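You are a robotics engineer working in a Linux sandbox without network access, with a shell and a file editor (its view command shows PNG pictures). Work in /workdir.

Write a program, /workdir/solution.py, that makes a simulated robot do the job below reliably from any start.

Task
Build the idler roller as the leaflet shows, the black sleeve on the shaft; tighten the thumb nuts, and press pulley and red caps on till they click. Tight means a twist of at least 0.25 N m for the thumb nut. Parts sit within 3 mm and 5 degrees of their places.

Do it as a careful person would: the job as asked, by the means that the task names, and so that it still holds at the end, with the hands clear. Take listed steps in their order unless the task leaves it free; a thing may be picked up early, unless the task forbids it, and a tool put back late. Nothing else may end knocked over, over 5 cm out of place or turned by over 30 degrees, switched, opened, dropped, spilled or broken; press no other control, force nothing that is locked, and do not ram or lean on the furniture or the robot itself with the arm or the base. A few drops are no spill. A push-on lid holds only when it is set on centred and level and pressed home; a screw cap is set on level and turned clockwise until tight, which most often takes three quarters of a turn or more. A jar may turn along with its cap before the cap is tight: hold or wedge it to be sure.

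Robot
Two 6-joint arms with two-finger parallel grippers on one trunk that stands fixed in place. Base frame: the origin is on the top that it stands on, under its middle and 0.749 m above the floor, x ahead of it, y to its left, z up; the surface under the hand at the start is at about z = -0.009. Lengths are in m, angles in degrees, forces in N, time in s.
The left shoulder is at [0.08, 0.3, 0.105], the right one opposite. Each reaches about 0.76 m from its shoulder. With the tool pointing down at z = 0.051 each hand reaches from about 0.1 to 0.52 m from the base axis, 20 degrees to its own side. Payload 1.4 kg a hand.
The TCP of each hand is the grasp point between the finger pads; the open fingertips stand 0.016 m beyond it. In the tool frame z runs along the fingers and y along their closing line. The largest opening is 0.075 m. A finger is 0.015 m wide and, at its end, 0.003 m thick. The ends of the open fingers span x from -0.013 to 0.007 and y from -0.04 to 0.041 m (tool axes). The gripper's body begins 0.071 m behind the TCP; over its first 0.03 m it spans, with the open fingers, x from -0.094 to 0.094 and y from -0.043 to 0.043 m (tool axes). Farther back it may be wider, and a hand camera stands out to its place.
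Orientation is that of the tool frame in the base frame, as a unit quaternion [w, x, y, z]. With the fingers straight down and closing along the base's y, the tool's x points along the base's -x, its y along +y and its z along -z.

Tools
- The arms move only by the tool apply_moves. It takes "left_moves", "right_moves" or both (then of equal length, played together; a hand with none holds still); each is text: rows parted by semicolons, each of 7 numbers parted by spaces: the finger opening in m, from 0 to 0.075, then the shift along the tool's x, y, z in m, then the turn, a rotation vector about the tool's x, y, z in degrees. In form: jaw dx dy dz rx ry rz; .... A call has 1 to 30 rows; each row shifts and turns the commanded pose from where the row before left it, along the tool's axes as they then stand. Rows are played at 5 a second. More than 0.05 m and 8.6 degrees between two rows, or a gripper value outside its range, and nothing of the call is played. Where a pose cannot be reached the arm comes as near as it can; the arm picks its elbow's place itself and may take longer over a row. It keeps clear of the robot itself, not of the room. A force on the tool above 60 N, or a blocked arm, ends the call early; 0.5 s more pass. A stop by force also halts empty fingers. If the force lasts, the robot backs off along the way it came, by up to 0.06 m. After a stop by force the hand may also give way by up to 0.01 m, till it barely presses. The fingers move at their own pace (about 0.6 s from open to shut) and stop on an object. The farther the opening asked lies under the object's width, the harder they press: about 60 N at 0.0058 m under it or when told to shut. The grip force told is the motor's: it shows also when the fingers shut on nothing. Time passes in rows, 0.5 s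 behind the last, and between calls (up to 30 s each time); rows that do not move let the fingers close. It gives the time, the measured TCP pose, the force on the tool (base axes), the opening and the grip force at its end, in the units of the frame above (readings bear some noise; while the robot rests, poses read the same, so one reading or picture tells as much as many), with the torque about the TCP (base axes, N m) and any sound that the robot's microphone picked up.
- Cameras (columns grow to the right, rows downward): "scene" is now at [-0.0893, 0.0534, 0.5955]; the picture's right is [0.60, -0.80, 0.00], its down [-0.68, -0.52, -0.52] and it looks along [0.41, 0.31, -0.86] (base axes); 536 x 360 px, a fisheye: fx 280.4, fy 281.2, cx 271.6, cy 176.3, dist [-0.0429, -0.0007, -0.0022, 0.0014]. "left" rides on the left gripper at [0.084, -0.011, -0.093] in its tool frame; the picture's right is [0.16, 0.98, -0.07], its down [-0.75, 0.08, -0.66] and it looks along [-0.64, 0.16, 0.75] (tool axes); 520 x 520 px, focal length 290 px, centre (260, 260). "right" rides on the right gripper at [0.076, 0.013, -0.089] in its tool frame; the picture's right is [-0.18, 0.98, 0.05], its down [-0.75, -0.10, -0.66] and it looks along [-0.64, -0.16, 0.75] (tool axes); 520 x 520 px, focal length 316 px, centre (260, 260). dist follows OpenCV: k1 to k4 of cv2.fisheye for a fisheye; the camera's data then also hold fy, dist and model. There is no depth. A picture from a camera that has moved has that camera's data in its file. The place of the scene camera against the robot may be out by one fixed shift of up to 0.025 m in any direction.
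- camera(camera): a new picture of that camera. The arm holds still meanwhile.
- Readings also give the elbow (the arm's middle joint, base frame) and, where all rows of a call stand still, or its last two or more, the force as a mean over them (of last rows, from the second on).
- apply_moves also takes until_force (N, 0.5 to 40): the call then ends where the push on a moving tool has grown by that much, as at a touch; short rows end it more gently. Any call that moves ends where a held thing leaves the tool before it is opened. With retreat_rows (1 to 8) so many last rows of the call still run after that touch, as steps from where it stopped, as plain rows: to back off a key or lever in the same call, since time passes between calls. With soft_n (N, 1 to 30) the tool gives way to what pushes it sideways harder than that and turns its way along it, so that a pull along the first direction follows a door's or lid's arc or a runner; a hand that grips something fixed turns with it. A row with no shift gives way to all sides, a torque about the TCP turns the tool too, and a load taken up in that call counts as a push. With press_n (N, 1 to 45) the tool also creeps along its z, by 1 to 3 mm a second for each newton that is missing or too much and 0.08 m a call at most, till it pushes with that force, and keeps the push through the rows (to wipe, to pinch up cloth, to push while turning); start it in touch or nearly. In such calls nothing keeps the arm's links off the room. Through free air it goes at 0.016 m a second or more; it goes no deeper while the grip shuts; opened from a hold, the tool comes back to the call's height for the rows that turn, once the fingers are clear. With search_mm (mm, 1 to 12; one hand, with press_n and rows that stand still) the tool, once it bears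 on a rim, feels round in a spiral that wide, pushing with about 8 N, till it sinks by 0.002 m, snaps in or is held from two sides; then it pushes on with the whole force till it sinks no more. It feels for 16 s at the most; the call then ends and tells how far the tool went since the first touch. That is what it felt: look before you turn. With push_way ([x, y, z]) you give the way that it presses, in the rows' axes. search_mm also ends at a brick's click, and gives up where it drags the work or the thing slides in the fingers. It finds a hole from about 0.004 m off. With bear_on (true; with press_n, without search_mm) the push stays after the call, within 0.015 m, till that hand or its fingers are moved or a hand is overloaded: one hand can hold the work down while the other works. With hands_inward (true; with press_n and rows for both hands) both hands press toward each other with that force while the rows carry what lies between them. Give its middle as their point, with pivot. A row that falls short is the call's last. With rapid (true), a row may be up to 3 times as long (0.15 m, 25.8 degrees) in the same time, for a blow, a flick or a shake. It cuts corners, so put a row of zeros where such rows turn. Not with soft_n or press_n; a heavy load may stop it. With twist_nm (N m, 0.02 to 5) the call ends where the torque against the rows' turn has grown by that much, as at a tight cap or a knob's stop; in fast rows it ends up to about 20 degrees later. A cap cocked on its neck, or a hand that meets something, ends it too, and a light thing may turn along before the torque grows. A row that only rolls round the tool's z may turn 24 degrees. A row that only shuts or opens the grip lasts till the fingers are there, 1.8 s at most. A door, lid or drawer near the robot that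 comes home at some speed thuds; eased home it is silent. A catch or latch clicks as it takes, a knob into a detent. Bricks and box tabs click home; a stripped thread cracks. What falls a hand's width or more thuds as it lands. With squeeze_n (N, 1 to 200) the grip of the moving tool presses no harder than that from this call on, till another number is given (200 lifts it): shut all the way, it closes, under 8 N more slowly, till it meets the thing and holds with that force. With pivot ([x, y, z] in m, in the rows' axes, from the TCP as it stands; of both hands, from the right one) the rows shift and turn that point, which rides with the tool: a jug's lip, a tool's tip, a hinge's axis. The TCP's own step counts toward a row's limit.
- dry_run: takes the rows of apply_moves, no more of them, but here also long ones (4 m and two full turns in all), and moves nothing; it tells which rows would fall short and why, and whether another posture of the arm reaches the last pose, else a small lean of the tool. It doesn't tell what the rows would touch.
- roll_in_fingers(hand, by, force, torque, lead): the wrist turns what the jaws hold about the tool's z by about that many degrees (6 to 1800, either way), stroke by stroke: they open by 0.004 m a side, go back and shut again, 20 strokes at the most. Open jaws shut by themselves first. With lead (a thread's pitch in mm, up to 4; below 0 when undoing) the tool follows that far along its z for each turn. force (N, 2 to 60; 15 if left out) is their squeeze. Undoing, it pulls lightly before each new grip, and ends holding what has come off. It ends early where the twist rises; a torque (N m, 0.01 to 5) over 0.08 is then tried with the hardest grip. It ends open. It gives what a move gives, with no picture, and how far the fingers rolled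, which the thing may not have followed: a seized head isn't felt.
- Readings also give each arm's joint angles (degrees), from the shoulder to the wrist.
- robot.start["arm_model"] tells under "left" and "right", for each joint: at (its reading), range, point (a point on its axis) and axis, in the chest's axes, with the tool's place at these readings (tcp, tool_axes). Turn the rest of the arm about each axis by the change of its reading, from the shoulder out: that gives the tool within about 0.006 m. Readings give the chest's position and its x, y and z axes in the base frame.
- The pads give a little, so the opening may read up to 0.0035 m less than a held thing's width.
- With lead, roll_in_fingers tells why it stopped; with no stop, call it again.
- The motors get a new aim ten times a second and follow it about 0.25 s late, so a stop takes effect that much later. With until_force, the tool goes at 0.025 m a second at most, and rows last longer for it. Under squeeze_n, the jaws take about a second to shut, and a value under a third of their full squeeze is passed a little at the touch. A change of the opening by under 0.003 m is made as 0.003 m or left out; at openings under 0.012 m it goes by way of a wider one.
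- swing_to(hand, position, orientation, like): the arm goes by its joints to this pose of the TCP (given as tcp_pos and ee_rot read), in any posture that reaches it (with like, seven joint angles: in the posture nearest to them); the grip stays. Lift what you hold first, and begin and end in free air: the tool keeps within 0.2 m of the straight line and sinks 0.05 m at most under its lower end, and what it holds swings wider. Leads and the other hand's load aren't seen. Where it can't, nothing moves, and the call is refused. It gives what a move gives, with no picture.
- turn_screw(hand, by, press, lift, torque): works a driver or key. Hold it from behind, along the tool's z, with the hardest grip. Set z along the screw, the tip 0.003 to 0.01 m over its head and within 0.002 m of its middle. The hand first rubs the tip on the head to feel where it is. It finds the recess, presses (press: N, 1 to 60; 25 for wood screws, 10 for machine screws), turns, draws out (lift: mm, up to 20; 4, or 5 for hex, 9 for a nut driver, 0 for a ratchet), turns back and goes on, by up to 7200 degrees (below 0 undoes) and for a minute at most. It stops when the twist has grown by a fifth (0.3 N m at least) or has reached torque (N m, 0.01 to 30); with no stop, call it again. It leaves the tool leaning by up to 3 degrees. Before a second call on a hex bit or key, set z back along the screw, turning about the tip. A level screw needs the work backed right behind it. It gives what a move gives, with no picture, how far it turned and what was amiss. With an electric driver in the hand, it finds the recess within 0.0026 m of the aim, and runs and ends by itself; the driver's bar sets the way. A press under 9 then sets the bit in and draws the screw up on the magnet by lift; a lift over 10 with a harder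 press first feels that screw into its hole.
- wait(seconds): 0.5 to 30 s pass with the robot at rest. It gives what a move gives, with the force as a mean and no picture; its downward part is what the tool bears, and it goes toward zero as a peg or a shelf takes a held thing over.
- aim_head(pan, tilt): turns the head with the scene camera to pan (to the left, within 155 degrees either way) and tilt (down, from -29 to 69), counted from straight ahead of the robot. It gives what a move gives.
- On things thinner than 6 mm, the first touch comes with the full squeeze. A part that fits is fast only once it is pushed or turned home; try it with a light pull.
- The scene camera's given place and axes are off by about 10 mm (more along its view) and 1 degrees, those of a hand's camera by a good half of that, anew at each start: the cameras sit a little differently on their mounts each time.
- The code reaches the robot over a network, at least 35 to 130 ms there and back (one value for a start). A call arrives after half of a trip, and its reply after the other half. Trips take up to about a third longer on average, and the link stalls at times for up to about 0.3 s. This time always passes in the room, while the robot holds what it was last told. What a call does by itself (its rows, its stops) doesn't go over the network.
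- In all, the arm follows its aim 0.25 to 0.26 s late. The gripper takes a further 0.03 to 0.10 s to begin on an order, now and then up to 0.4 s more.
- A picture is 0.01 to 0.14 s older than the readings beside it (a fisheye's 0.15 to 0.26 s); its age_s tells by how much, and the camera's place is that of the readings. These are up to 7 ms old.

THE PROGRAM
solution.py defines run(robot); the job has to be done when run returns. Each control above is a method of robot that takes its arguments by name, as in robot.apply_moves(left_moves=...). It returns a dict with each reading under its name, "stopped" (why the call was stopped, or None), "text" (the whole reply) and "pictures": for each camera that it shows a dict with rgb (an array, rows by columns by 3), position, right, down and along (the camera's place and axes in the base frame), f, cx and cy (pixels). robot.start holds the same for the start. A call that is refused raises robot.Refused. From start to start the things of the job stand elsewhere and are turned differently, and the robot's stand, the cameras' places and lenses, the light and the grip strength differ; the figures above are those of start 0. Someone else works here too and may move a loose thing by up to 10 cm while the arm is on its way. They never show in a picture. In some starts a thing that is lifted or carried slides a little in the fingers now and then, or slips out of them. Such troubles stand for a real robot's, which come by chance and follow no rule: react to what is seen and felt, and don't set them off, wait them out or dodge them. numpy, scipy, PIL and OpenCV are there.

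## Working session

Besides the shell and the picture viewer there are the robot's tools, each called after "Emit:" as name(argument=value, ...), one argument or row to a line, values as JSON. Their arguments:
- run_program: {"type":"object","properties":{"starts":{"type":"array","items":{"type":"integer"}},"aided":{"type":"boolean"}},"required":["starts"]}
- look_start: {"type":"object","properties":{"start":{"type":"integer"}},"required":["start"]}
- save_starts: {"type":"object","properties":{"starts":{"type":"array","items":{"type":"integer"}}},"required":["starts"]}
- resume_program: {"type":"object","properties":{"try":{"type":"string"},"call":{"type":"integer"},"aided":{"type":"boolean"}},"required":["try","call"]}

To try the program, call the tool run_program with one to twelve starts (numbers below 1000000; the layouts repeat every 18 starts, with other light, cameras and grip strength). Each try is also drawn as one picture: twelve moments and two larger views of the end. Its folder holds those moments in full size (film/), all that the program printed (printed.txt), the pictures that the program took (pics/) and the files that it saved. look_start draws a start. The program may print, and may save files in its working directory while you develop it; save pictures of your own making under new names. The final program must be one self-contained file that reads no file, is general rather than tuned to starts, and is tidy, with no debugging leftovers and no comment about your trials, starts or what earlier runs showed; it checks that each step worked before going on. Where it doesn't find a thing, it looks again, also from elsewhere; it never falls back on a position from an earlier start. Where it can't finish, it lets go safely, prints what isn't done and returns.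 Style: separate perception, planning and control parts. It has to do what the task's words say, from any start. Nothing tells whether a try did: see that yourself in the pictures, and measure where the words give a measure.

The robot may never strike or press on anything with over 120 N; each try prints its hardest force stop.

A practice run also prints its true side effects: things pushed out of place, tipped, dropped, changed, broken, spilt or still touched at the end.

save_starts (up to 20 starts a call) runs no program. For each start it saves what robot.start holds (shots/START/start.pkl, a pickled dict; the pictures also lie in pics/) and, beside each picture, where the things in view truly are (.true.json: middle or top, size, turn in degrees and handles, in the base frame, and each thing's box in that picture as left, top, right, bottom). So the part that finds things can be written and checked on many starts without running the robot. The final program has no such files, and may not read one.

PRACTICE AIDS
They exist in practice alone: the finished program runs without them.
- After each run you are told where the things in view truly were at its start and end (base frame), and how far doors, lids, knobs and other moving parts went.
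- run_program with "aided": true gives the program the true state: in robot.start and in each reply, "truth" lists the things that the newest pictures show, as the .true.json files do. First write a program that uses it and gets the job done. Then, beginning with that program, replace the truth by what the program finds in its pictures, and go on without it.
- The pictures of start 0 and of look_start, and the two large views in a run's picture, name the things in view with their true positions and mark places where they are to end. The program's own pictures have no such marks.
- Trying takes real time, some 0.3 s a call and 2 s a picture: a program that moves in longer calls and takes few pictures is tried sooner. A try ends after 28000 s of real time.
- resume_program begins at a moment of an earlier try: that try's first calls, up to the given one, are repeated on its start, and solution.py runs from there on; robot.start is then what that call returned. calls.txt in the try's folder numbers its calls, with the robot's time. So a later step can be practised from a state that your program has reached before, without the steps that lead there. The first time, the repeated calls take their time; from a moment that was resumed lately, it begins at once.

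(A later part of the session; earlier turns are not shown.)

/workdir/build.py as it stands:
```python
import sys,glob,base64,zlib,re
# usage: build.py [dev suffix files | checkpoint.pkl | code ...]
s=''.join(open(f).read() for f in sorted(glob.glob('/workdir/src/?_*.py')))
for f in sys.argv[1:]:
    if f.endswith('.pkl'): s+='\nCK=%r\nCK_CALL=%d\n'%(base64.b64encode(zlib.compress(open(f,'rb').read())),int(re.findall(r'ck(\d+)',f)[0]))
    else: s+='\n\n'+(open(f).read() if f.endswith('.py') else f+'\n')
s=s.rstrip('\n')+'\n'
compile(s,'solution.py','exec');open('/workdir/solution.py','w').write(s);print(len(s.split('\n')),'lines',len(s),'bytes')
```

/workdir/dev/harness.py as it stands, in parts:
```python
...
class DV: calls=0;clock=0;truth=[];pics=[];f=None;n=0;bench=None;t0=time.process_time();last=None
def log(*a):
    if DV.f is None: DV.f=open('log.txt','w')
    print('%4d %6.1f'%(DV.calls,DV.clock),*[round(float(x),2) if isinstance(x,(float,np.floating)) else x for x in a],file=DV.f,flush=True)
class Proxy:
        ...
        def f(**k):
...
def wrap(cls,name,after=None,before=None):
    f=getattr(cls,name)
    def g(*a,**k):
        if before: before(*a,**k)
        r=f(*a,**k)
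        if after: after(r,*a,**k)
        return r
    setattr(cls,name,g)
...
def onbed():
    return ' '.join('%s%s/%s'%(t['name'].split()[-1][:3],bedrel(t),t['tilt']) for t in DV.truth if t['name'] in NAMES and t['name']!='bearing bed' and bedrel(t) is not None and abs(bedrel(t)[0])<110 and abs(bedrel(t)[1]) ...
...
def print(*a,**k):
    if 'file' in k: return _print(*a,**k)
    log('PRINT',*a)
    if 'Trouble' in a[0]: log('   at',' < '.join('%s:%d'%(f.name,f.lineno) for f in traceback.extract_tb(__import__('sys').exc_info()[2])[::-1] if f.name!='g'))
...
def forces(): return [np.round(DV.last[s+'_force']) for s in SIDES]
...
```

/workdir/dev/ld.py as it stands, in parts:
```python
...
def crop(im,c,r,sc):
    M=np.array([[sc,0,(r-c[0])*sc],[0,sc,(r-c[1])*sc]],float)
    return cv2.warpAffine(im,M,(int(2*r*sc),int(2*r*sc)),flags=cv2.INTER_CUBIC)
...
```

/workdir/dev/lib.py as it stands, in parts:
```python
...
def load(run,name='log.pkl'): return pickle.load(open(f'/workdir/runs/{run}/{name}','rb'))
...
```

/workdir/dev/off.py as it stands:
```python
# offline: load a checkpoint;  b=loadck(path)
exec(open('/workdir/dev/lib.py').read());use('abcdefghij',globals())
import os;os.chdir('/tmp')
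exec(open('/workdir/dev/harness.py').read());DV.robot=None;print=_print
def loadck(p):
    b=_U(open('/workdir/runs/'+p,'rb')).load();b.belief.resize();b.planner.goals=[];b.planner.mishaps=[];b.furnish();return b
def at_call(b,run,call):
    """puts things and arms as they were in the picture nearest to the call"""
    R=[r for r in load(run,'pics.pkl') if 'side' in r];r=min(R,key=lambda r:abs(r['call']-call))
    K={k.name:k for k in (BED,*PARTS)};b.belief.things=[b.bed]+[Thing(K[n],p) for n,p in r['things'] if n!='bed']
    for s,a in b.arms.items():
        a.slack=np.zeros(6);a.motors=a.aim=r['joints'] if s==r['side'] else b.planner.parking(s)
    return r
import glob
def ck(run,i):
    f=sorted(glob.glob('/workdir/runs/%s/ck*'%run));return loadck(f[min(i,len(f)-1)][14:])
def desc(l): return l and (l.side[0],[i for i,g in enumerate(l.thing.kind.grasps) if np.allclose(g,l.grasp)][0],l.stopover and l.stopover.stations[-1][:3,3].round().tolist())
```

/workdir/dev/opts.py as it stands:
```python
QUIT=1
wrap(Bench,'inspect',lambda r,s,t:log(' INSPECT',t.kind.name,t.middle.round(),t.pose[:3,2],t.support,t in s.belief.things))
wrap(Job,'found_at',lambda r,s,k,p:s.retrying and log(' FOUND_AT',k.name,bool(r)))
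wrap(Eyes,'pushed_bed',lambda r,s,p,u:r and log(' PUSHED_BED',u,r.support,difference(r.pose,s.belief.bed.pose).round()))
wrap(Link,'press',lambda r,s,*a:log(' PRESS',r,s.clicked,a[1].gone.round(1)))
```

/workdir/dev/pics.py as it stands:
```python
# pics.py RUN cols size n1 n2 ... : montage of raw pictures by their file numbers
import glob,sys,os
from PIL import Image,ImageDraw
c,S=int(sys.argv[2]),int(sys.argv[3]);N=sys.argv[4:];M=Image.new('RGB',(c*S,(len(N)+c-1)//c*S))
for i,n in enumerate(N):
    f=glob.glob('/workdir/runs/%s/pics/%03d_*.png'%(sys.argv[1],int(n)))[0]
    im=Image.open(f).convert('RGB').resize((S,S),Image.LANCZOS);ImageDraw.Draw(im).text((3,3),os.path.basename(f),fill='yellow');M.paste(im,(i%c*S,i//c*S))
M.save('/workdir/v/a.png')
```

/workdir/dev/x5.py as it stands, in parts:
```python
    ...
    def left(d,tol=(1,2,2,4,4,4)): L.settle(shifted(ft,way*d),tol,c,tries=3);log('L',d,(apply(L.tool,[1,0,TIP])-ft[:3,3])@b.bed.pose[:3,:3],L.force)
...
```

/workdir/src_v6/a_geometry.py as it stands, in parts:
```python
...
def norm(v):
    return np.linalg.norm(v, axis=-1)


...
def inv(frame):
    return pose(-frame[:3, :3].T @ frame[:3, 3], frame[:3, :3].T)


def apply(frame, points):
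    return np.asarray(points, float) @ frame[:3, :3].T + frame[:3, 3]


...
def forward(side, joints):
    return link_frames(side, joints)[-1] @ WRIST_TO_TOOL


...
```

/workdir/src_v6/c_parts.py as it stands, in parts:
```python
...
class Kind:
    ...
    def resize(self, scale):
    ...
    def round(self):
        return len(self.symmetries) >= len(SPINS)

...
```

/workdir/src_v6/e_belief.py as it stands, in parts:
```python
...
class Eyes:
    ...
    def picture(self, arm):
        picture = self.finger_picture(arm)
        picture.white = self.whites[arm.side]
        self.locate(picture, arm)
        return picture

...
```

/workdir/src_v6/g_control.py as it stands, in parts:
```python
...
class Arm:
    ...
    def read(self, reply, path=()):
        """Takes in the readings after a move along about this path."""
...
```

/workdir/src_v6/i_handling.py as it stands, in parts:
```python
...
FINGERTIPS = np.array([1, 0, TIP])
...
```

View /workdir/v/a.png

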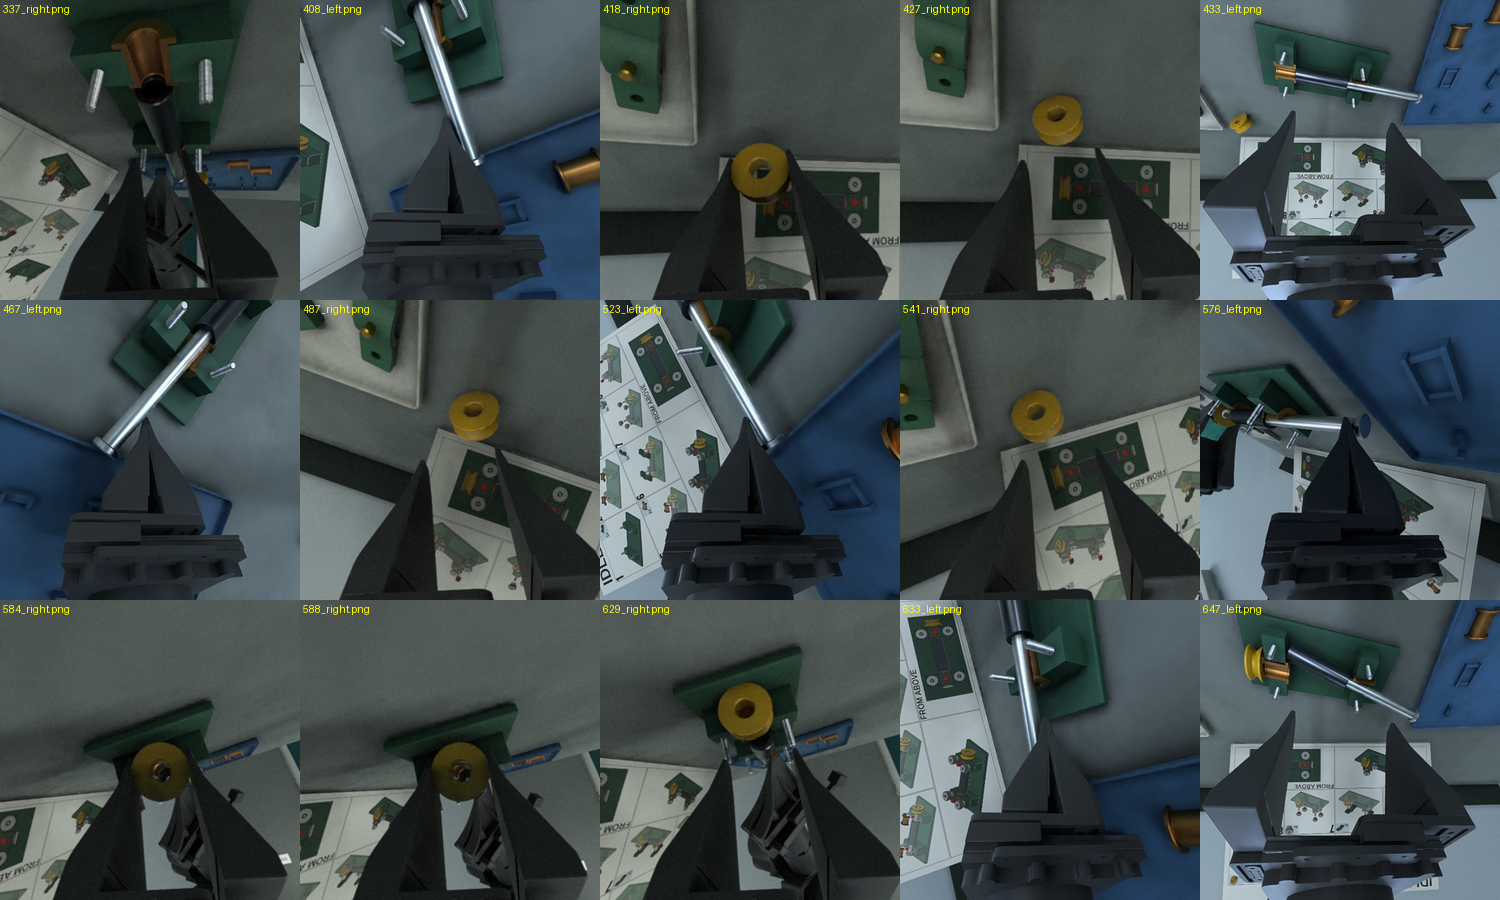

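```bash
cd /workdir && python dev/pics.py 066_start144 4 380 278 282 293 337; sed -n '262,322p' runs/066_start144/calls.txt | awk '{printf "%s:%s:%s ", $1,$2,substr($4,1,1)}'; for n in 282_left 293_right 337_right; do cat runs/066_start144/pics/$n.json | head -c 200; echo; done; grep -n "SHAFT_PROFILE =" -A2 src/c_parts.py; grep -n "SHAFT_ENDS" -A2 src/c_parts.py; sed -n 5,18p src/c_parts.py
```

```text
262:384.3:a 263:385.5:a 264:386.6:a 265:387.8:a 266:389.6:a 267:391.1:a 268:392.7:a 269:393.4:a 270:394.6:a 271:395.8:a 272:396.9:a 273:398.1:a 274:399.3:a 275:400.4:a 276:401.6:a 277:402.8:a 278:403.9:a 279:405.1:a 280:406.3:a 281:407.4:a 282:408.6:a 283:409.8:a 284:410.9:a 285:412.1:a 286:413.7:a 287:414.8:a 288:416.0:a 289:417.2:a 290:418.5:a 291:419.7:a 292:421.3:a 293:422.6:a 294:423.5:a 295:424.9:a 296:426.6:a 297:426.7:c 298:429.6:s 299:436.6:a 300:438.8:a 301:439.6:s 302:443.5:a 303:443.5:c 304:443.7:c 305:445.1:a 306:445.2:c 307:447.0:a 308:447.1:c 309:448.3:a 310:449.9:a 311:451.4:a 312:451.5:c 313:452.4:s 314:456.2:a 315:456.3:c 316:457.9:a 317:459.3:a 318:460.1:a 319:461.4:a 320:462.2:a 321:463.6:a 322:465.6:a {"position": [0.3374, 0.3101, 0.1379], "right": [-0.5295, 0.7069, -0.469], "down": [0.6625, 0.6899, 0.2918], "along": [0.5298, -0.1562, -0.8337], "f": 308.9, "cx": 260.0, "cy": 260.0, "age_s": 0.015}
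{"position": [0.2401, -0.0205, 0.0528], "right": [-0.8013, 0.5976, -0.0272], "down": [0.1453, 0.2387, 0.9601], "along": [0.5803, 0.7654, -0.2781], "f": 339.2, "cx": 260.0, "cy": 260.0, "age_s": 0.034}
{"position": [0.2855, 0.0815, 0.0991], "right": [-0.8035, 0.5945, -0.0288], "down": [0.1838, 0.2939, 0.9381], "along": [0.5661, 0.7485, -0.3453], "f": 339.2, "cx": 260.0, "cy": 260.0, "age_s": 0.02}
138:SHAFT_PROFILE = [(0, -SHAFT_HALF), (10.2, -SHAFT_HALF), (10.9, 0.7 - SHAFT_HALF), (10.9, 4.3 - SHAFT_HALF),
139-                 (10.2, HEAD - SHAFT_HALF), (6.95, HEAD - SHAFT_HALF),
140-                 (6.95, SHAFT_HALF - 1.2), (5.8, SHAFT_HALF), (0, SHAFT_HALF)]
141:SHAFT_ENDS = Kind("shaft, with few points along its sides", "grey", [Lathe(SHAFT_PROFILE, spacing=10)], SPINS, [])
142-SHAFT = Kind(
143-    "shaft", "grey", [Lathe(SHAFT_PROFILE, spacing=3)],
TIP = 15.0
FINGER_RAILS = np.array([
    [(7.0, 0.0, TIP), (8.7, 0.9, -11.2), (8.2, 3.6, -51.7), (6.2, 5.3, -63.6)],
    [(7.0, 2.8, TIP), (6.8, 7.8, -11.2), (7.3, 25.1, -51.7), (6.5, 26.0, -63.6)],
    [(-5.1, 1.2, TIP), (-26.2, 4.7, -9.0), (-49.6, 12.4, -35.0), (-79.1, 21.0, -63.0)],
    [(-5.1, 0.0, TIP), (-26.2, 0.7, -9.0), (-49.6, 2.4, -35.0), (-79.1, 6.0, -63.0)]])

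PEDESTAL_X, STUD_Y, AXIS_Z, STUD_TOP = 56.8, 28.0, 35.3, 59.8
SHELL_HALF, SHAFT_HALF, HEAD, SLEEVE_HALF, PULLEY_HALF = 15.2, 83.0, 5.0, 40.0, 8.1
EAR, ARCH, NIPPLE_TOP, NUT_HEIGHT, RED_HEIGHT = 11.6, 17.4, 25.1, 20.0, 12.6
PLATE, TRAY_FLOOR, TRAY_RIM = 8.7, 4.0, 14.5
NUT_SLANT = 68.0                        # from upright, of a nut that lies on the rims of its head and neck
LEAFLET_SIZE = (210.0, 96.0, 265.0)     # half width, half depth, height
```

View /workdir/v/a.png

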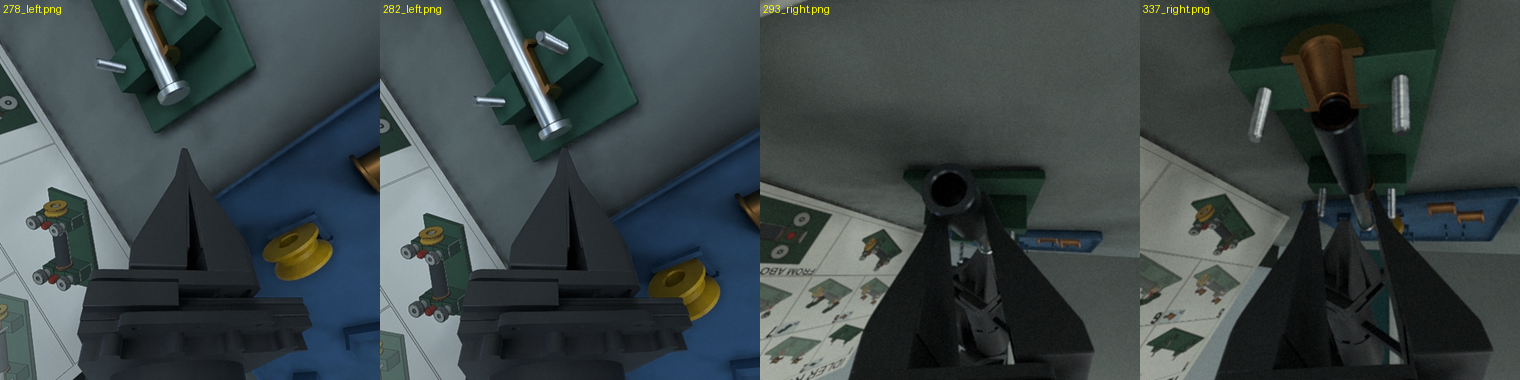

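```bash
cd /workdir && cat > dev/watch.py <<'EOF'
def _w(r,s,step,**k):
    if any(f.name=='go' for f in traceback.extract_stack()):
        b=DV.bench;b.eyes.picture(b.arms['left']);L=b.arms['left']
        log('  WATCH',onbed(),[t['yaw'] for t in DV.truth if t['name']=='idler shaft'],'L',apply(inv(b.bed.pose)@L.tool,FINGERTIPS).round(1),'R',apply(inv(b.bed.pose)@s.tool,FINGERTIPS).round(1),*forces())
wrap(Arm,'nudge',_w)
wrap(Job,'behind_head',lambda r,s,*a:log('  LEFT AXES',(inv(s.bed.pose)@s.arms['left'].tool)[:3,:3].T.round(2).tolist(),r[:3,3]))
EOF
python build.py dev/harness.py dev/opts.py dev/watch.py "STOP=5" "ATTEMPTS=3"
```

```text
3200 lines 164581 bytes
```

Emit:
run_program(
  starts=[144],
  aided=true,
)

```text
start 144: the program ran to its end; ended at 415 s after 318 calls; force stops 0; side effects: the hand isn't clear of idler shaft; picture: runs/067_start144/film.png
truly, at the start (base frame, m): bearing bed middle [0.358, 0.183, 0.019], turned -113.0 degrees; bearing shell middle [0.345, 0.482, 0.001], turned 80.0 degrees; bearing shell middle [0.32, 0.425, 0.001], turned -7.0 degrees; bearing shell middle [0.344, 0.379, 0.001], turned 172.0 degrees; idler shaft middle [0.486, 0.431, 0.009], turned -10.0 degrees; roller sleeve middle [0.429, 0.487, 0.013], turned -10.0 degrees; bearing cap middle [0.365, -0.065, 0.006], turned -115.0 degrees; bearing cap middle [0.339, -0.131, 0.006], turned -81.0 degrees; belt pulley middle [0.41, 0.386, 0.013], turned -10.0 degrees; thumb nut middle [0.259, -0.026, 0.004], turned -122.0 degrees; thumb nut middle [0.241, -0.085, 0.004], turned 10.0 degrees; nipple cap middle [0.333, -0.218, 0.001], turned 136.0 degrees; thumb nut middle [0.219, -0.14, 0.004], turned -173.0 degrees; thumb nut middle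 [0.184, -0.203, 0.004], turned -82.0 degrees; idler shaft tray middle [0.407, 0.443, 0.002], turned -100.0 degrees; idler cap tray middle [0.286, -0.131, -0.003], turned -105.0 degrees
truly, at the end (base frame, m): bearing bed middle [0.358, 0.183, 0.019], turned -113.0 degrees; bearing shell middle [0.379, 0.232, 0.017], turned 67.0 degrees; bearing shell middle [0.338, 0.134, 0.017], turned 67.0 degrees; bearing shell middle [0.321, 0.425, 0.001], turned -6.0 degrees; bearing shell middle [0.344, 0.379, 0.001], turned 172.0 degrees; idler shaft middle [0.365, 0.199, 0.024], turned -23.0 degrees; roller sleeve middle [0.359, 0.184, 0.023], turned 157.0 degrees; bearing cap middle [0.365, -0.065, 0.006], turned -115.0 degrees; belt pulley middle [0.41, 0.385, 0.013], turned -10.0 degrees; thumb nut middle [0.259, -0.026, 0.004], turned -122.0 degrees; thumb nut middle [0.241, -0.085, 0.004], turned 10.0 degrees; thumb nut middle [0.219, -0.14, 0.004], turned -173.0 degrees; thumb nut middle [0.184, -0.203, 0.004], turned -82.0 degrees; idler shaft tray middle [0.408, 0.443, 0.002], turned -100.0 degrees; idler roller leaflet middle [0.621, 0.136, 0.123], turned -103.0 degrees; idler cap tray middle [0.286, -0.131, -0.003], turned -105.0 degrees
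```

```bash
cd /workdir && grep "WATCH\|LEFT AXES\|ramp" runs/067_start144/log.txt | sed 's/she\[[^]]*\]\/[0-9]* //g; s/  */ /g' | cut -c1-190; sed -n '232,262p' runs/066_start144/calls.txt | awk '{printf "%s:%s:%s ", $1,$2,substr($4,1,1)}'; cat > solution.py <<'EOF'
def run(robot):
    for k in ("left_tcp_pos", "left_force", "right_tcp_pos", "right_force"):
        print(k, robot.start.get(k))
    for c in ("left", "right"):
        for t in robot.camera(camera=c)["truth"]:
            if t["name"] in ("idler shaft", "roller sleeve"):
                print(t["name"], t["centre"], t["yaw"], t["tilt"])
EOF
```

```text
 246 351.3 LEFT AXES [[0.61, -0.75, 0.26], [-0.52, -0.63, -0.58], [0.6, 0.22, -0.77]] [ 7.05 -0.54 15.34]
 264 371.7 ramp ('r', [109.4, 1.7, 27.2]) ('l', [-83.2, 5.5, 28.3]) [1. 4. 0.] [-3. -5. 0.]
 265 373.3 ramp ('r', [109.4, 1.6, 27.2]) [ 0. 5. -0.] [-2. -5. 1.]
 266 374.8 ramp ('r', [109.5, 1.6, 27.2]) [ 1. 5. -0.] [-3. -5. 2.]
 267 376.4 ramp ('r', [109.5, 1.6, 27.0]) [-1. 4. 0.] [-3. -4. 1.]
 268 378.0 ramp ('r', [109.6, 2.1, 27.1]) [ 1. 4. -1.] [-4. -3. 0.]
 269 379.6 ramp ('r', [103.5, 2.3, 31.6]) [1. 2. 0.] [-1. -1. -4.]
 273 382.7 WATCH sha[ 2.2 -0.1 33. ]/90 sle[105.8 1.5 32. ]/88 [-23.0] L [-80.8 4.6 30.1] R [103.9 1.4 27.6] [ 0. -0. 0.] [-2. -4. -3.]
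 275 383.9 WATCH sha[ 2.2 -0.1 35. ]/88 sle[104.4 -0.2 38. ]/92 [-28.0] L [-80.8 4.6 30.1] R [103.2 -0.2 34. ] [-1. 1. 0.] [-2. -4. -3.]
 277 385.2 WATCH sha[ 1.8 0.8 40. ]/84 sle[103.6 1.6 49. ]/94 [-37.0] L [-80.9 4.7 30.2] R [102.4 2. 44.5] [-1. -0. 0.] [-2. -4. -3.]
 279 386.4 WATCH sha[ 1.3 -0.5 42. ]/82 sle[102.2 -0.1 56. ]/97 [-43.0] L [-80.9 4.7 30.2] R [100.5 0.4 51.4] [-1. -0. 1.] [-2. -4. -4.]
 281 387.7 WATCH sha[ 0.9 0.4 45. ]/79 sle[99.9 0. 64. ]/101 [-49.0] L [-80.9 4.7 30.2] R [99.5 0.9 59.4] [-1. -1. -2.] [-3. -5. -3.]
 283 388.9 WATCH sha[ 0.9 0.4 44. ]/81 sle[96.4 0.7 61. ]/101 [-47.0] L [-80.9 4.7 30.2] R [95.8 1.1 56.2] [-2. 1. -0.] [-3. -6. -3.]
 285 390.2 WATCH sha[ 0. 0. 44.]/81 sle[85.6 0.5 58. ]/99 [-50.0] L [-81.3 5.2 29.8] R [84.8 0.9 53.5] [-1. 1. -0.] [-2. -5. -3.]
 287 391.4 WATCH sha[ 0. 0. 44.]/80 sle[77.1 0.1 58. ]/100 [-50.0] L [-81.3 5.2 29.7] R [75.9 0.7 53.3] [-2. 0. -1.] [-2. -5. -3.]
 289 392.7 WATCH sha[ 0. 0. 43.]/81 sle[70.4 0.5 55. ]/100 [-49.0] L [-81.3 5.2 29.7] R [69.7 1.3 50.1] [-1. 0. -1.] [-4. -6. -3.]
 291 393.9 WATCH sha[ 0. 0. 44.]/80 sle[58.7 -0.1 54. ]/100 [-51.0] L [-81.4 5.2 29.7] R [57.6 0.3 50. ] [-0. 0. -1.] [-3. -4. -4.]
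 293 395.2 WATCH sha[ 0. 0. 44.]/80 sle[49.8 0.5 53. ]/100 [-51.0] L [-81.4 5.2 29.7] R [49.2 1.3 48.9] [-1. 0. -1.] [-3. -7. -4.]
 295 396.4 WATCH sha[-0.4 0.9 43. ]/81 sle[43.1 0.9 50. ]/100 [-49.0] L [-81.4 5.2 29.7] R [42.5 1.4 45.8] [-0. -0. -0.] [-4. -7. -3.]
 297 397.7 WATCH sha[-0.4 0.9 44. ]/80 sle[32.3 0.7 50. ]/100 [-49.0] L [-81.5 5.1 29.6] R [32. 1.8 44.9] [-1. 1. -0.] [-3. -7. -3.]
 299 398.9 WATCH sha[-0.4 0.9 43. ]/81 sle[25.6 1.1 47. ]/99 [-47.0] L [-81.6 5.2 29.5] R [24.7 2.1 42.9] [-0. 0. -1.] [-4. -7. -4.]
 301 400.2 WATCH sha[-0.4 0.9 42. ]/82 sle[17.1 0.7 45. ]/98 [-46.0] L [-81.7 5.2 29.4] R [16.2 1.6 40.4] [-1. -0. -1.] [-4. -8. -4.]
 304 403.0 WATCH sha[-8.9 0.6 41. ]/82 sle[ 8.1 1.3 44. ]/98 [-45.0] L [-100.7 5.3 30.7] R [ 7.2 1.7 39.4] [-4. -2. 0.] [-2. -4. -4.]
 306 404.3 WATCH sha[-15.6 1. 40. ]/82 sle[ 0.9 0.4 43. ]/98 [-45.0] L [-100.7 5.3 30.7] R [ 0.5 1.6 38.4] [-4. -2. 0.] [-4. -8. -4.]
 308 405.5 WATCH sha[-18.8 0.7 40. ]/81 sle[-2.6 1.1 43. ]/99 [-48.0] L [-101.3 5. 30.4] R [-3.7 1.1 38.6] [-3. -3. -0.] [-4. -9. -4.]
 310 406.9 WATCH sha[-16.5 0.6 33. ]/90 sle[-0.4 0.9 33. ]/90 [-22.0] L [-101.3 5. 30.4] R [-1.8 1.8 29.4] [-4. -3. -0.] [ 4. 7. -2.]
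 312 408.2 WATCH sha[-17.5 0.2 33. ]/90 sle[-1.3 0.5 33. ]/90 [-22.0] L [-101.3 5. 30.4] R [-2.9 1.7 29.3] [-3. -2. 1.] [ 5. 6. -1.]
232:347.8:c 233:348.7:s 234:350.5:a 235:350.5:c 236:352.3:a 237:352.4:c 238:354.4:a 239:357.2:s 240:361.9:a 241:362.0:c 242:363.7:a 243:363.8:c 244:365.5:a 245:365.6:c 246:366.9:a 247:368.1:a 248:369.7:a 249:369.7:c 250:371.1:a 251:372.3:a 252:373.5:a 253:374.6:a 254:375.8:a 255:377.0:a 256:377.0:c 257:378.4:a 258:379.6:a 259:380.8:a 260:382.0:a 261:383.1:a 262:384.3:a 
```

Emit:
resume_program(
  try="066_start144",
  call=275,
  aided=true,
)

```text
start 144: the program ran to its end; ended at 401 s after 2 calls; force stops 0; side effects: idler sleeve is still touched; idler shaft is still touched; picture: runs/068_start144/film.png
truly, at the start (base frame, m): bearing bed middle [0.358, 0.183, 0.019], turned -113.0 degrees; bearing shell middle [0.345, 0.482, 0.001], turned 80.0 degrees; bearing shell middle [0.32, 0.425, 0.001], turned -7.0 degrees; bearing shell middle [0.344, 0.379, 0.001], turned 172.0 degrees; idler shaft middle [0.486, 0.431, 0.009], turned -10.0 degrees; roller sleeve middle [0.429, 0.487, 0.013], turned -10.0 degrees; bearing cap middle [0.365, -0.065, 0.006], turned -115.0 degrees; bearing cap middle [0.339, -0.131, 0.006], turned -81.0 degrees; belt pulley middle [0.41, 0.386, 0.013], turned -10.0 degrees; thumb nut middle [0.259, -0.026, 0.004], turned -122.0 degrees; thumb nut middle [0.241, -0.085, 0.004], turned 10.0 degrees; nipple cap middle [0.333, -0.218, 0.001], turned 136.0 degrees; thumb nut middle [0.219, -0.14, 0.004], turned -173.0 degrees; thumb nut middle [0.184, -0.203, 0.004], turned -82.0 degrees; idler shaft tray middle [0.407, 0.443, 0.002], turned -100.0 degrees; idler cap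 tray middle [0.286, -0.131, -0.003], turned -105.0 degrees
truly, at the end (base frame, m): bearing bed middle [0.358, 0.183, 0.019], turned -113.0 degrees; bearing shell middle [0.375, 0.233, 0.018], turned 67.0 degrees; bearing shell middle [0.338, 0.134, 0.017], turned 67.0 degrees; bearing shell middle [0.321, 0.425, 0.001], turned -6.0 degrees; bearing shell middle [0.345, 0.379, 0.001], turned 172.0 degrees; idler shaft middle [0.361, 0.188, 0.035], turned -58.0 degrees; roller sleeve middle [0.32, 0.09, 0.056], turned -45.0 degrees; bearing cap middle [0.365, -0.065, 0.006], turned -115.0 degrees; bearing cap middle [0.339, -0.131, 0.006], turned -81.0 degrees; belt pulley middle [0.414, 0.385, 0.013], turned 170.0 degrees; thumb nut middle [0.259, -0.026, 0.004], turned -122.0 degrees; thumb nut middle [0.241, -0.085, 0.004], turned 10.0 degrees; thumb nut middle [0.219, -0.14, 0.004], turned -173.0 degrees; thumb nut middle [0.184, -0.203, 0.004], turned -82.0 degrees; idler shaft tray middle [0.408, 0.443, 0.002], turned -100.0 degrees; idler cap tray middle [0.286, -0.131, -0.003], turned -105.0 degrees
left_tcp_pos [0.4043, 0.2586, 0.0326]
left_force [-0.3, 0.3, -0.3]
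right_tcp_pos [0.3138, 0.0878, 0.0677]
right_force [-2.3, -5.5, -2.4]
idler shaft [0.361, 0.188, 0.035] -58.0 79
roller sleeve [0.32, 0.09, 0.056] -45.0 101
idler shaft [0.361, 0.188, 0.035] -58.0 79
roller sleeve [0.32, 0.09, 0.056] -45.0 101
```

```bash
cd /workdir && ls runs/068_start144/pics/*.png; ls runs/067_start144/pics/*.png | xargs -n1 basename | sort -n | tail -22 | tr '\n' ' '; python -c "
from PIL import Image
import glob,os
k=lambda p:int(os.path.basename(p).split('_')[0])
a=sorted(glob.glob('runs/068_start144/pics/*left.png'),key=k)[-1];b=sorted(glob.glob('runs/068_start144/pics/*right.png'),key=k)[-1];c=sorted(glob.glob('runs/067_start144/pics/*left.png'),key=k)[-15]
M=Image.new('RGB',(1500,500))
for i,f in enumerate((a,b,c)): M.paste(Image.open(f).convert('RGB').crop((100,30,400,330) if i!=1 else (110,130,410,430)).resize((500,500),Image.LANCZOS),(i*500,0))
M.save('v/a.png')"
```

```text
runs/068_start144/pics/316_left.png
runs/068_start144/pics/317_right.png
288_right.png 312_left.png 314_left.png 316_left.png 318_left.png 320_left.png 322_left.png 324_left.png 326_left.png 328_left.png 330_left.png 332_left.png 334_left.png 336_left.png 338_left.png 340_left.png 344_left.png 346_left.png 348_left.png 350_left.png 352_left.png 358_right.png 
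```

View /workdir/v/a.png

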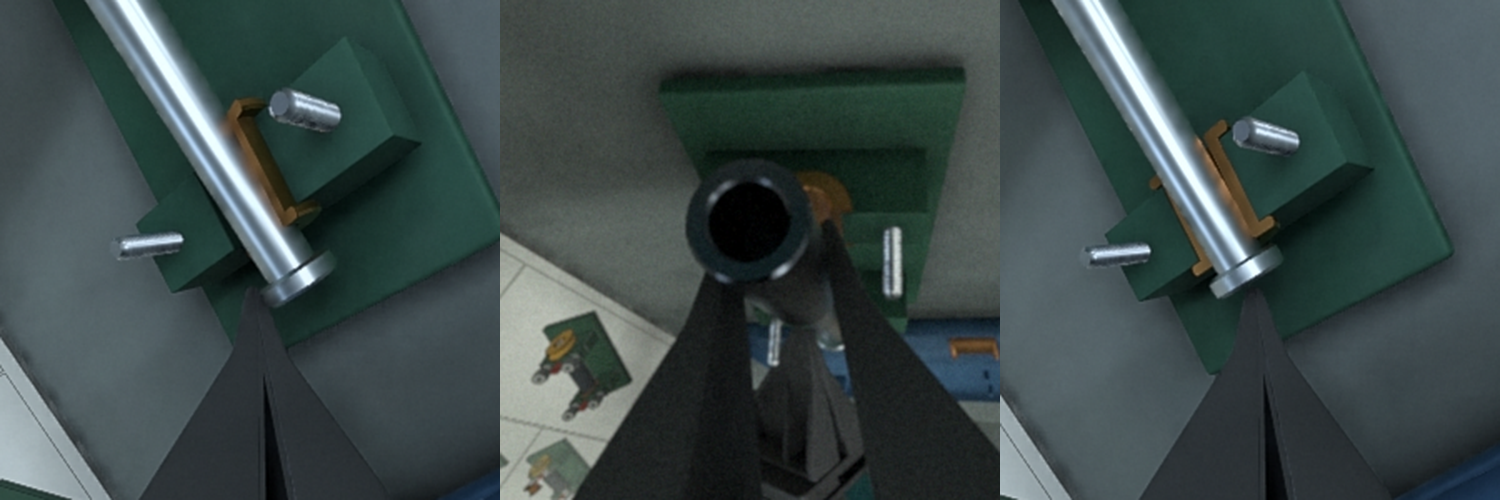

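Emit:
resume_program(
  try="066_start144",
  call=265,
  aided=true,
)

```text
start 144: the program ran to its end; ended at 388 s after 2 calls; force stops 0; side effects: idler shaft is still touched; idler sleeve is still touched; picture: runs/069_start144/film.png
truly, at the start (base frame, m): bearing bed middle [0.358, 0.183, 0.019], turned -113.0 degrees; bearing shell middle [0.345, 0.482, 0.001], turned 80.0 degrees; bearing shell middle [0.32, 0.425, 0.001], turned -7.0 degrees; bearing shell middle [0.344, 0.379, 0.001], turned 172.0 degrees; idler shaft middle [0.486, 0.431, 0.009], turned -10.0 degrees; roller sleeve middle [0.429, 0.487, 0.013], turned -10.0 degrees; bearing cap middle [0.365, -0.065, 0.006], turned -115.0 degrees; bearing cap middle [0.339, -0.131, 0.006], turned -81.0 degrees; belt pulley middle [0.41, 0.386, 0.013], turned -10.0 degrees; thumb nut middle [0.259, -0.026, 0.004], turned -122.0 degrees; thumb nut middle [0.241, -0.085, 0.004], turned 10.0 degrees; nipple cap middle [0.333, -0.218, 0.001], turned 136.0 degrees; thumb nut middle [0.219, -0.14, 0.004], turned -173.0 degrees; thumb nut middle [0.184, -0.203, 0.004], turned -82.0 degrees; idler shaft tray middle [0.407, 0.443, 0.002], turned -100.0 degrees; idler cap tray middle [0.286, -0.131, -0.003], turned -105.0 degrees
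truly, at the end (base frame, m): bearing bed middle [0.358, 0.183, 0.019], turned -113.0 degrees; bearing shell middle [0.376, 0.233, 0.018], turned 67.0 degrees; bearing shell middle [0.321, 0.425, 0.001], turned -6.0 degrees; bearing shell middle [0.345, 0.379, 0.001], turned 172.0 degrees; idler shaft middle [0.359, 0.185, 0.023], turned -22.0 degrees; roller sleeve middle [0.316, 0.08, 0.023], turned -22.0 degrees; bearing cap middle [0.365, -0.065, 0.006], turned -115.0 degrees; bearing cap middle [0.339, -0.131, 0.006], turned -81.0 degrees; belt pulley middle [0.414, 0.385, 0.013], turned 170.0 degrees; thumb nut middle [0.241, -0.085, 0.004], turned 10.0 degrees; thumb nut middle [0.219, -0.14, 0.004], turned -173.0 degrees; thumb nut middle [0.184, -0.203, 0.004], turned -82.0 degrees; idler shaft tray middle [0.408, 0.443, 0.002], turned -100.0 degrees; idler cap tray middle [0.286, -0.131, -0.003], turned -105.0 degrees; idler roller leaflet middle [0.621, 0.136, 0.123], turned -103.0 degrees
left_tcp_pos [0.4018, 0.2645, 0.0299]
left_force [6.2, 7.8, -0.2]
right_tcp_pos [0.3083, 0.0781, 0.0335]
right_force [-2.7, -5.2, 2.9]
idler shaft [0.359, 0.185, 0.023] -22.0 90
roller sleeve [0.316, 0.08, 0.023] -22.0 90
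idler shaft [0.359, 0.185, 0.023] -22.0 90
roller sleeve [0.316, 0.08, 0.023] -22.0 90
```

```bash
cd /workdir && cat > /tmp/q.py <<'EOF'
exec(open('/workdir/dev/off.py').read())
for m in load('067_start144','moves.pkl'):
    if m['side']=='left' and 244<m['call']<282: print(m['call'],forward('left',m['motors'])[:3,3].round(1),apply(inv(m['bed'])@m['tool'],(7,-.5,15.3)).round(1),m['force'],(m['aim']-m['motors']).round(1))
EOF
python /tmp/q.py;  python -c "
from PIL import Image
import glob,os
M=Image.new('RGB',(900,450))
for i,s in enumerate(('left','right')): M.paste(Image.open(glob.glob('runs/069_start144/pics/*%s.png'%s)[-1]).convert('RGB').crop((100,30,400,330) if i!=1 else (110,130,410,430)).resize((450,450),Image.LANCZOS),(i*450,0))
M.save('v/a.png')"
```

```text
245 [397.9 285.2  33.4] [-97.   -3.1  31.4] [4.1, 2.0, -1.1] [-0.6 -1.6  0.5  0.8  0.9  0.8]
246 [401.1 286.   34.6] [-99.   -0.7  32.5] [3.8, 1.9, -1.5] [-0.6 -1.8  0.5 -0.8  0.8  1. ]
252 [400.2 280.8  36.3] [-94.    0.6  34.2] [2.9, 3.1, -0.9] [-0.5 -1.6  0.5  0.9  0.8  0.7]
253 [398.7 277.1  33.5] [-89.9   0.3  31.7] [3.7, 3.4, -0.7] [-0.5 -1.6  0.9 -0.4 -1.6  0.8]
254 [397.9 276.3  34.4] [-89.    0.   32.5] [3.9, 2.5, -1.1] [-0.5 -1.6  0.9  1.1 -1.7  0.7]
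255 [396.7 272.7  35. ] [-85.2   0.3  33.4] [2.9, 2.5, -1.5] [-0.9 -1.6  0.9  1.2 -1.4 -0.5]
256 [395.3 273.3  33.2] [-84.9  -1.1  31.7] [3.9, 3.9, -1.3] [-0.9 -1.7  0.9  1.1  0.1  1. ]
257 [395.4 272.9  33.4] [-84.8  -1.1  31.8] [3.8, 3.0, -0.7] [-0.9 -1.7  0.9  1.3 -2.3  1.3]
258 [396.  271.7  34.3] [-83.7  -0.3  32.5] [4.6, 5.4, -0.9] [-1.6 -1.4  0.8  1.9 -2.4  1.3]
259 [396.7 270.6  34. ] [-83.    0.6  32.1] [3.7, 6.3, -1.2] [-1.9 -1.4  0.8  2.3 -2.4  1.5]
260 [397.2 269.7  33.8] [-82.4   1.4  31.8] [4.9, 6.8, -0.3] [-2.1 -1.4  0.8  2.8 -2.4  1.6]
261 [398.  268.   35.6] [-81.3   3.1  33.7] [6.0, 8.3, 0.4] [-2.3 -1.4  1.6  3.7 -3.1  2.1]
262 [395.6 267.1  32.5] [-79.3   1.2  30.7] [7.0, 9.1, -0.1] [-2.3 -1.1  1.8  4.7 -4.7  2. ]
263 [395.3 266.6  32.2] [-78.8   1.1  30.3] [5.7, 9.4, -1.3] [-2.5 -1.1  1.6  4.8 -4.2  1.9]
264 [395.6 267.6  31.5] [-79.2   1.3  30. ] [1.2, 3.6, 0.0] [-0.9 -0.2  0.3  2.1 -2.7  0.6]
270 [394.  265.4  33.8] [-76.8   0.5  31.8] [-0.9, 0.0, -0.4] [-0.1 -0.3 -0.2  0.  -0.3 -0. ]
```

View /workdir/v/a.png

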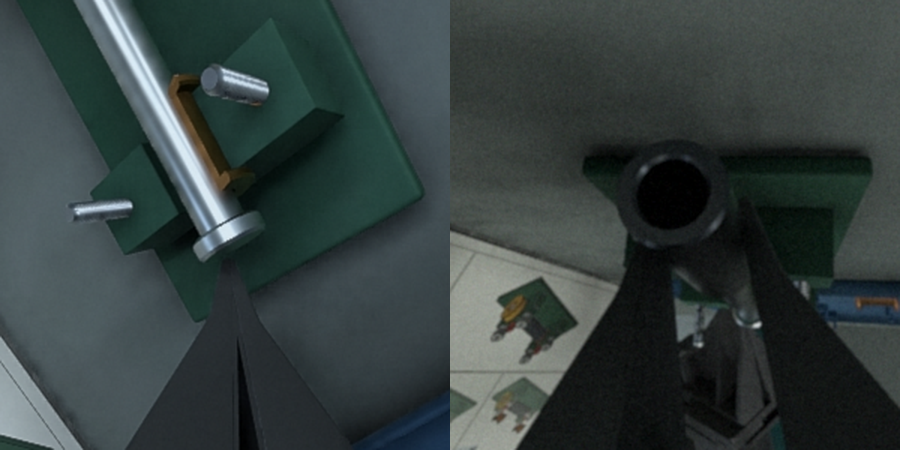

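```bash
cd /workdir && cat > /tmp/q.py <<'EOF'
exec(open('/workdir/dev/off.py').read())
for pre in ('059','062'):
  for d in sorted(glob.glob('/workdir/runs/'+pre+'*')):
    run=d[14:];M=load(run,'moves.pkl');L=open(d+'/log.txt').read().split('\n');out=''
    S=[(int(l.split()[0]),int(l.split()[4])) for l in L if '== STEP' in l]
    for (a,s),(b,_) in zip(S,S[1:]):
        if s not in (4,5): continue
        ms=[int(l.split()[0]) for l in L if 'measure True shaft' in l and a<int(l.split()[0])<=b]
        if len(ms)<3: continue
        end=ms[3] if len(ms)>3 else b
        ml=[m for m in M if m['side']=='left' and ms[2]<m['call']<end]
        P=np.array([apply(inv(m['bed'])@m['tool'],FINGERTIPS) for m in ml])
        k=P[:,0].argmax();ref=np.median(P[:min(5,k+1),1:],0)
        ramps=[int(l.split()[0]) for l in L if ' ramp' in l and ms[2]<int(l.split()[0])<end]
        out+='  | s%d ramps %2d off max %.1f end %.1f'%(s,len(ramps),norm(P[:k+1,1:]-ref).max(),norm(P[k,1:]-ref))
    print(run[4:].ljust(9),out)
EOF
python /tmp/q.py
```

```text
start101    | s4 ramps  0 off max 2.3 end 0.5  | s5 ramps  1 off max 5.0 end 1.2
start102    | s4 ramps  0 off max 2.3 end 1.7  | s5 ramps  1 off max 3.7 end 0.8
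start103    | s4 ramps  0 off max 3.3 end 2.0  | s5 ramps  1 off max 3.6 end 1.5
start105    | s4 ramps  0 off max 1.2 end 0.7  | s5 ramps  1 off max 4.1 end 2.9
start106    | s4 ramps  0 off max 1.7 end 0.3  | s5 ramps  1 off max 1.7 end 1.6
start107    | s4 ramps  0 off max 2.3 end 0.6  | s5 ramps  1 off max 2.9 end 1.1
start90     | s4 ramps  0 off max 1.6 end 1.1  | s5 ramps  1 off max 2.4 end 2.2
start91     | s4 ramps  0 off max 3.1 end 0.9  | s5 ramps  1 off max 2.3 end 0.6
start92     | s4 ramps  0 off max 2.4 end 2.4  | s5 ramps  1 off max 3.8 end 1.4
start94     | s4 ramps  0 off max 2.2 end 0.6  | s5 ramps  2 off max 2.2 end 0.9
start95     | s4 ramps  0 off max 1.9 end 1.9  | s5 ramps  1 off max 3.4 end 3.2
start99     | s4 ramps  0 off max 2.3 end 2.1  | s5 ramps  1 off max 1.4 end 0.7
start109    | s4 ramps  0 off max 2.5 end 0.8  | s5 ramps  1 off max 2.4 end 1.3
start111    | s4 ramps  7 off max 2.9 end 1.5  | s5 ramps  1 off max 1.5 end 1.1
start114    | s4 ramps  0 off max 2.4 end 2.3  | s5 ramps  1 off max 2.9 end 2.9
start115    | s4 ramps  0 off max 2.3 end 0.9  | s5 ramps  2 off max 3.8 end 3.8
start116    | s4 ramps  0 off max 1.7 end 0.9  | s5 ramps  1 off max 2.2 end 2.2
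start118    | s4 ramps  0 off max 2.7 end 2.5  | s5 ramps  1 off max 2.9 end 2.9
start120    | s4 ramps  6 off max 8.6 end 6.5  | s5 ramps  1 off max 4.4 end 3.2
start122    | s4 ramps  0 off max 2.3 end 1.2  | s5 ramps  2 off max 3.7 end 2.0
start123    | s4 ramps  0 off max 2.5 end 0.7  | s5 ramps  1 off max 1.6 end 0.8
start124    | s4 ramps  0 off max 2.8 end 0.7  | s5 ramps  1 off max 2.0 end 1.0
start125    | s4 ramps  0 off max 3.4 end 2.1  | s5 ramps  1 off max 3.0 end 2.6
start138    | s4 ramps  2 off max 4.9 end 1.7  | s5 ramps  1 off max 4.1 end 4.0
```

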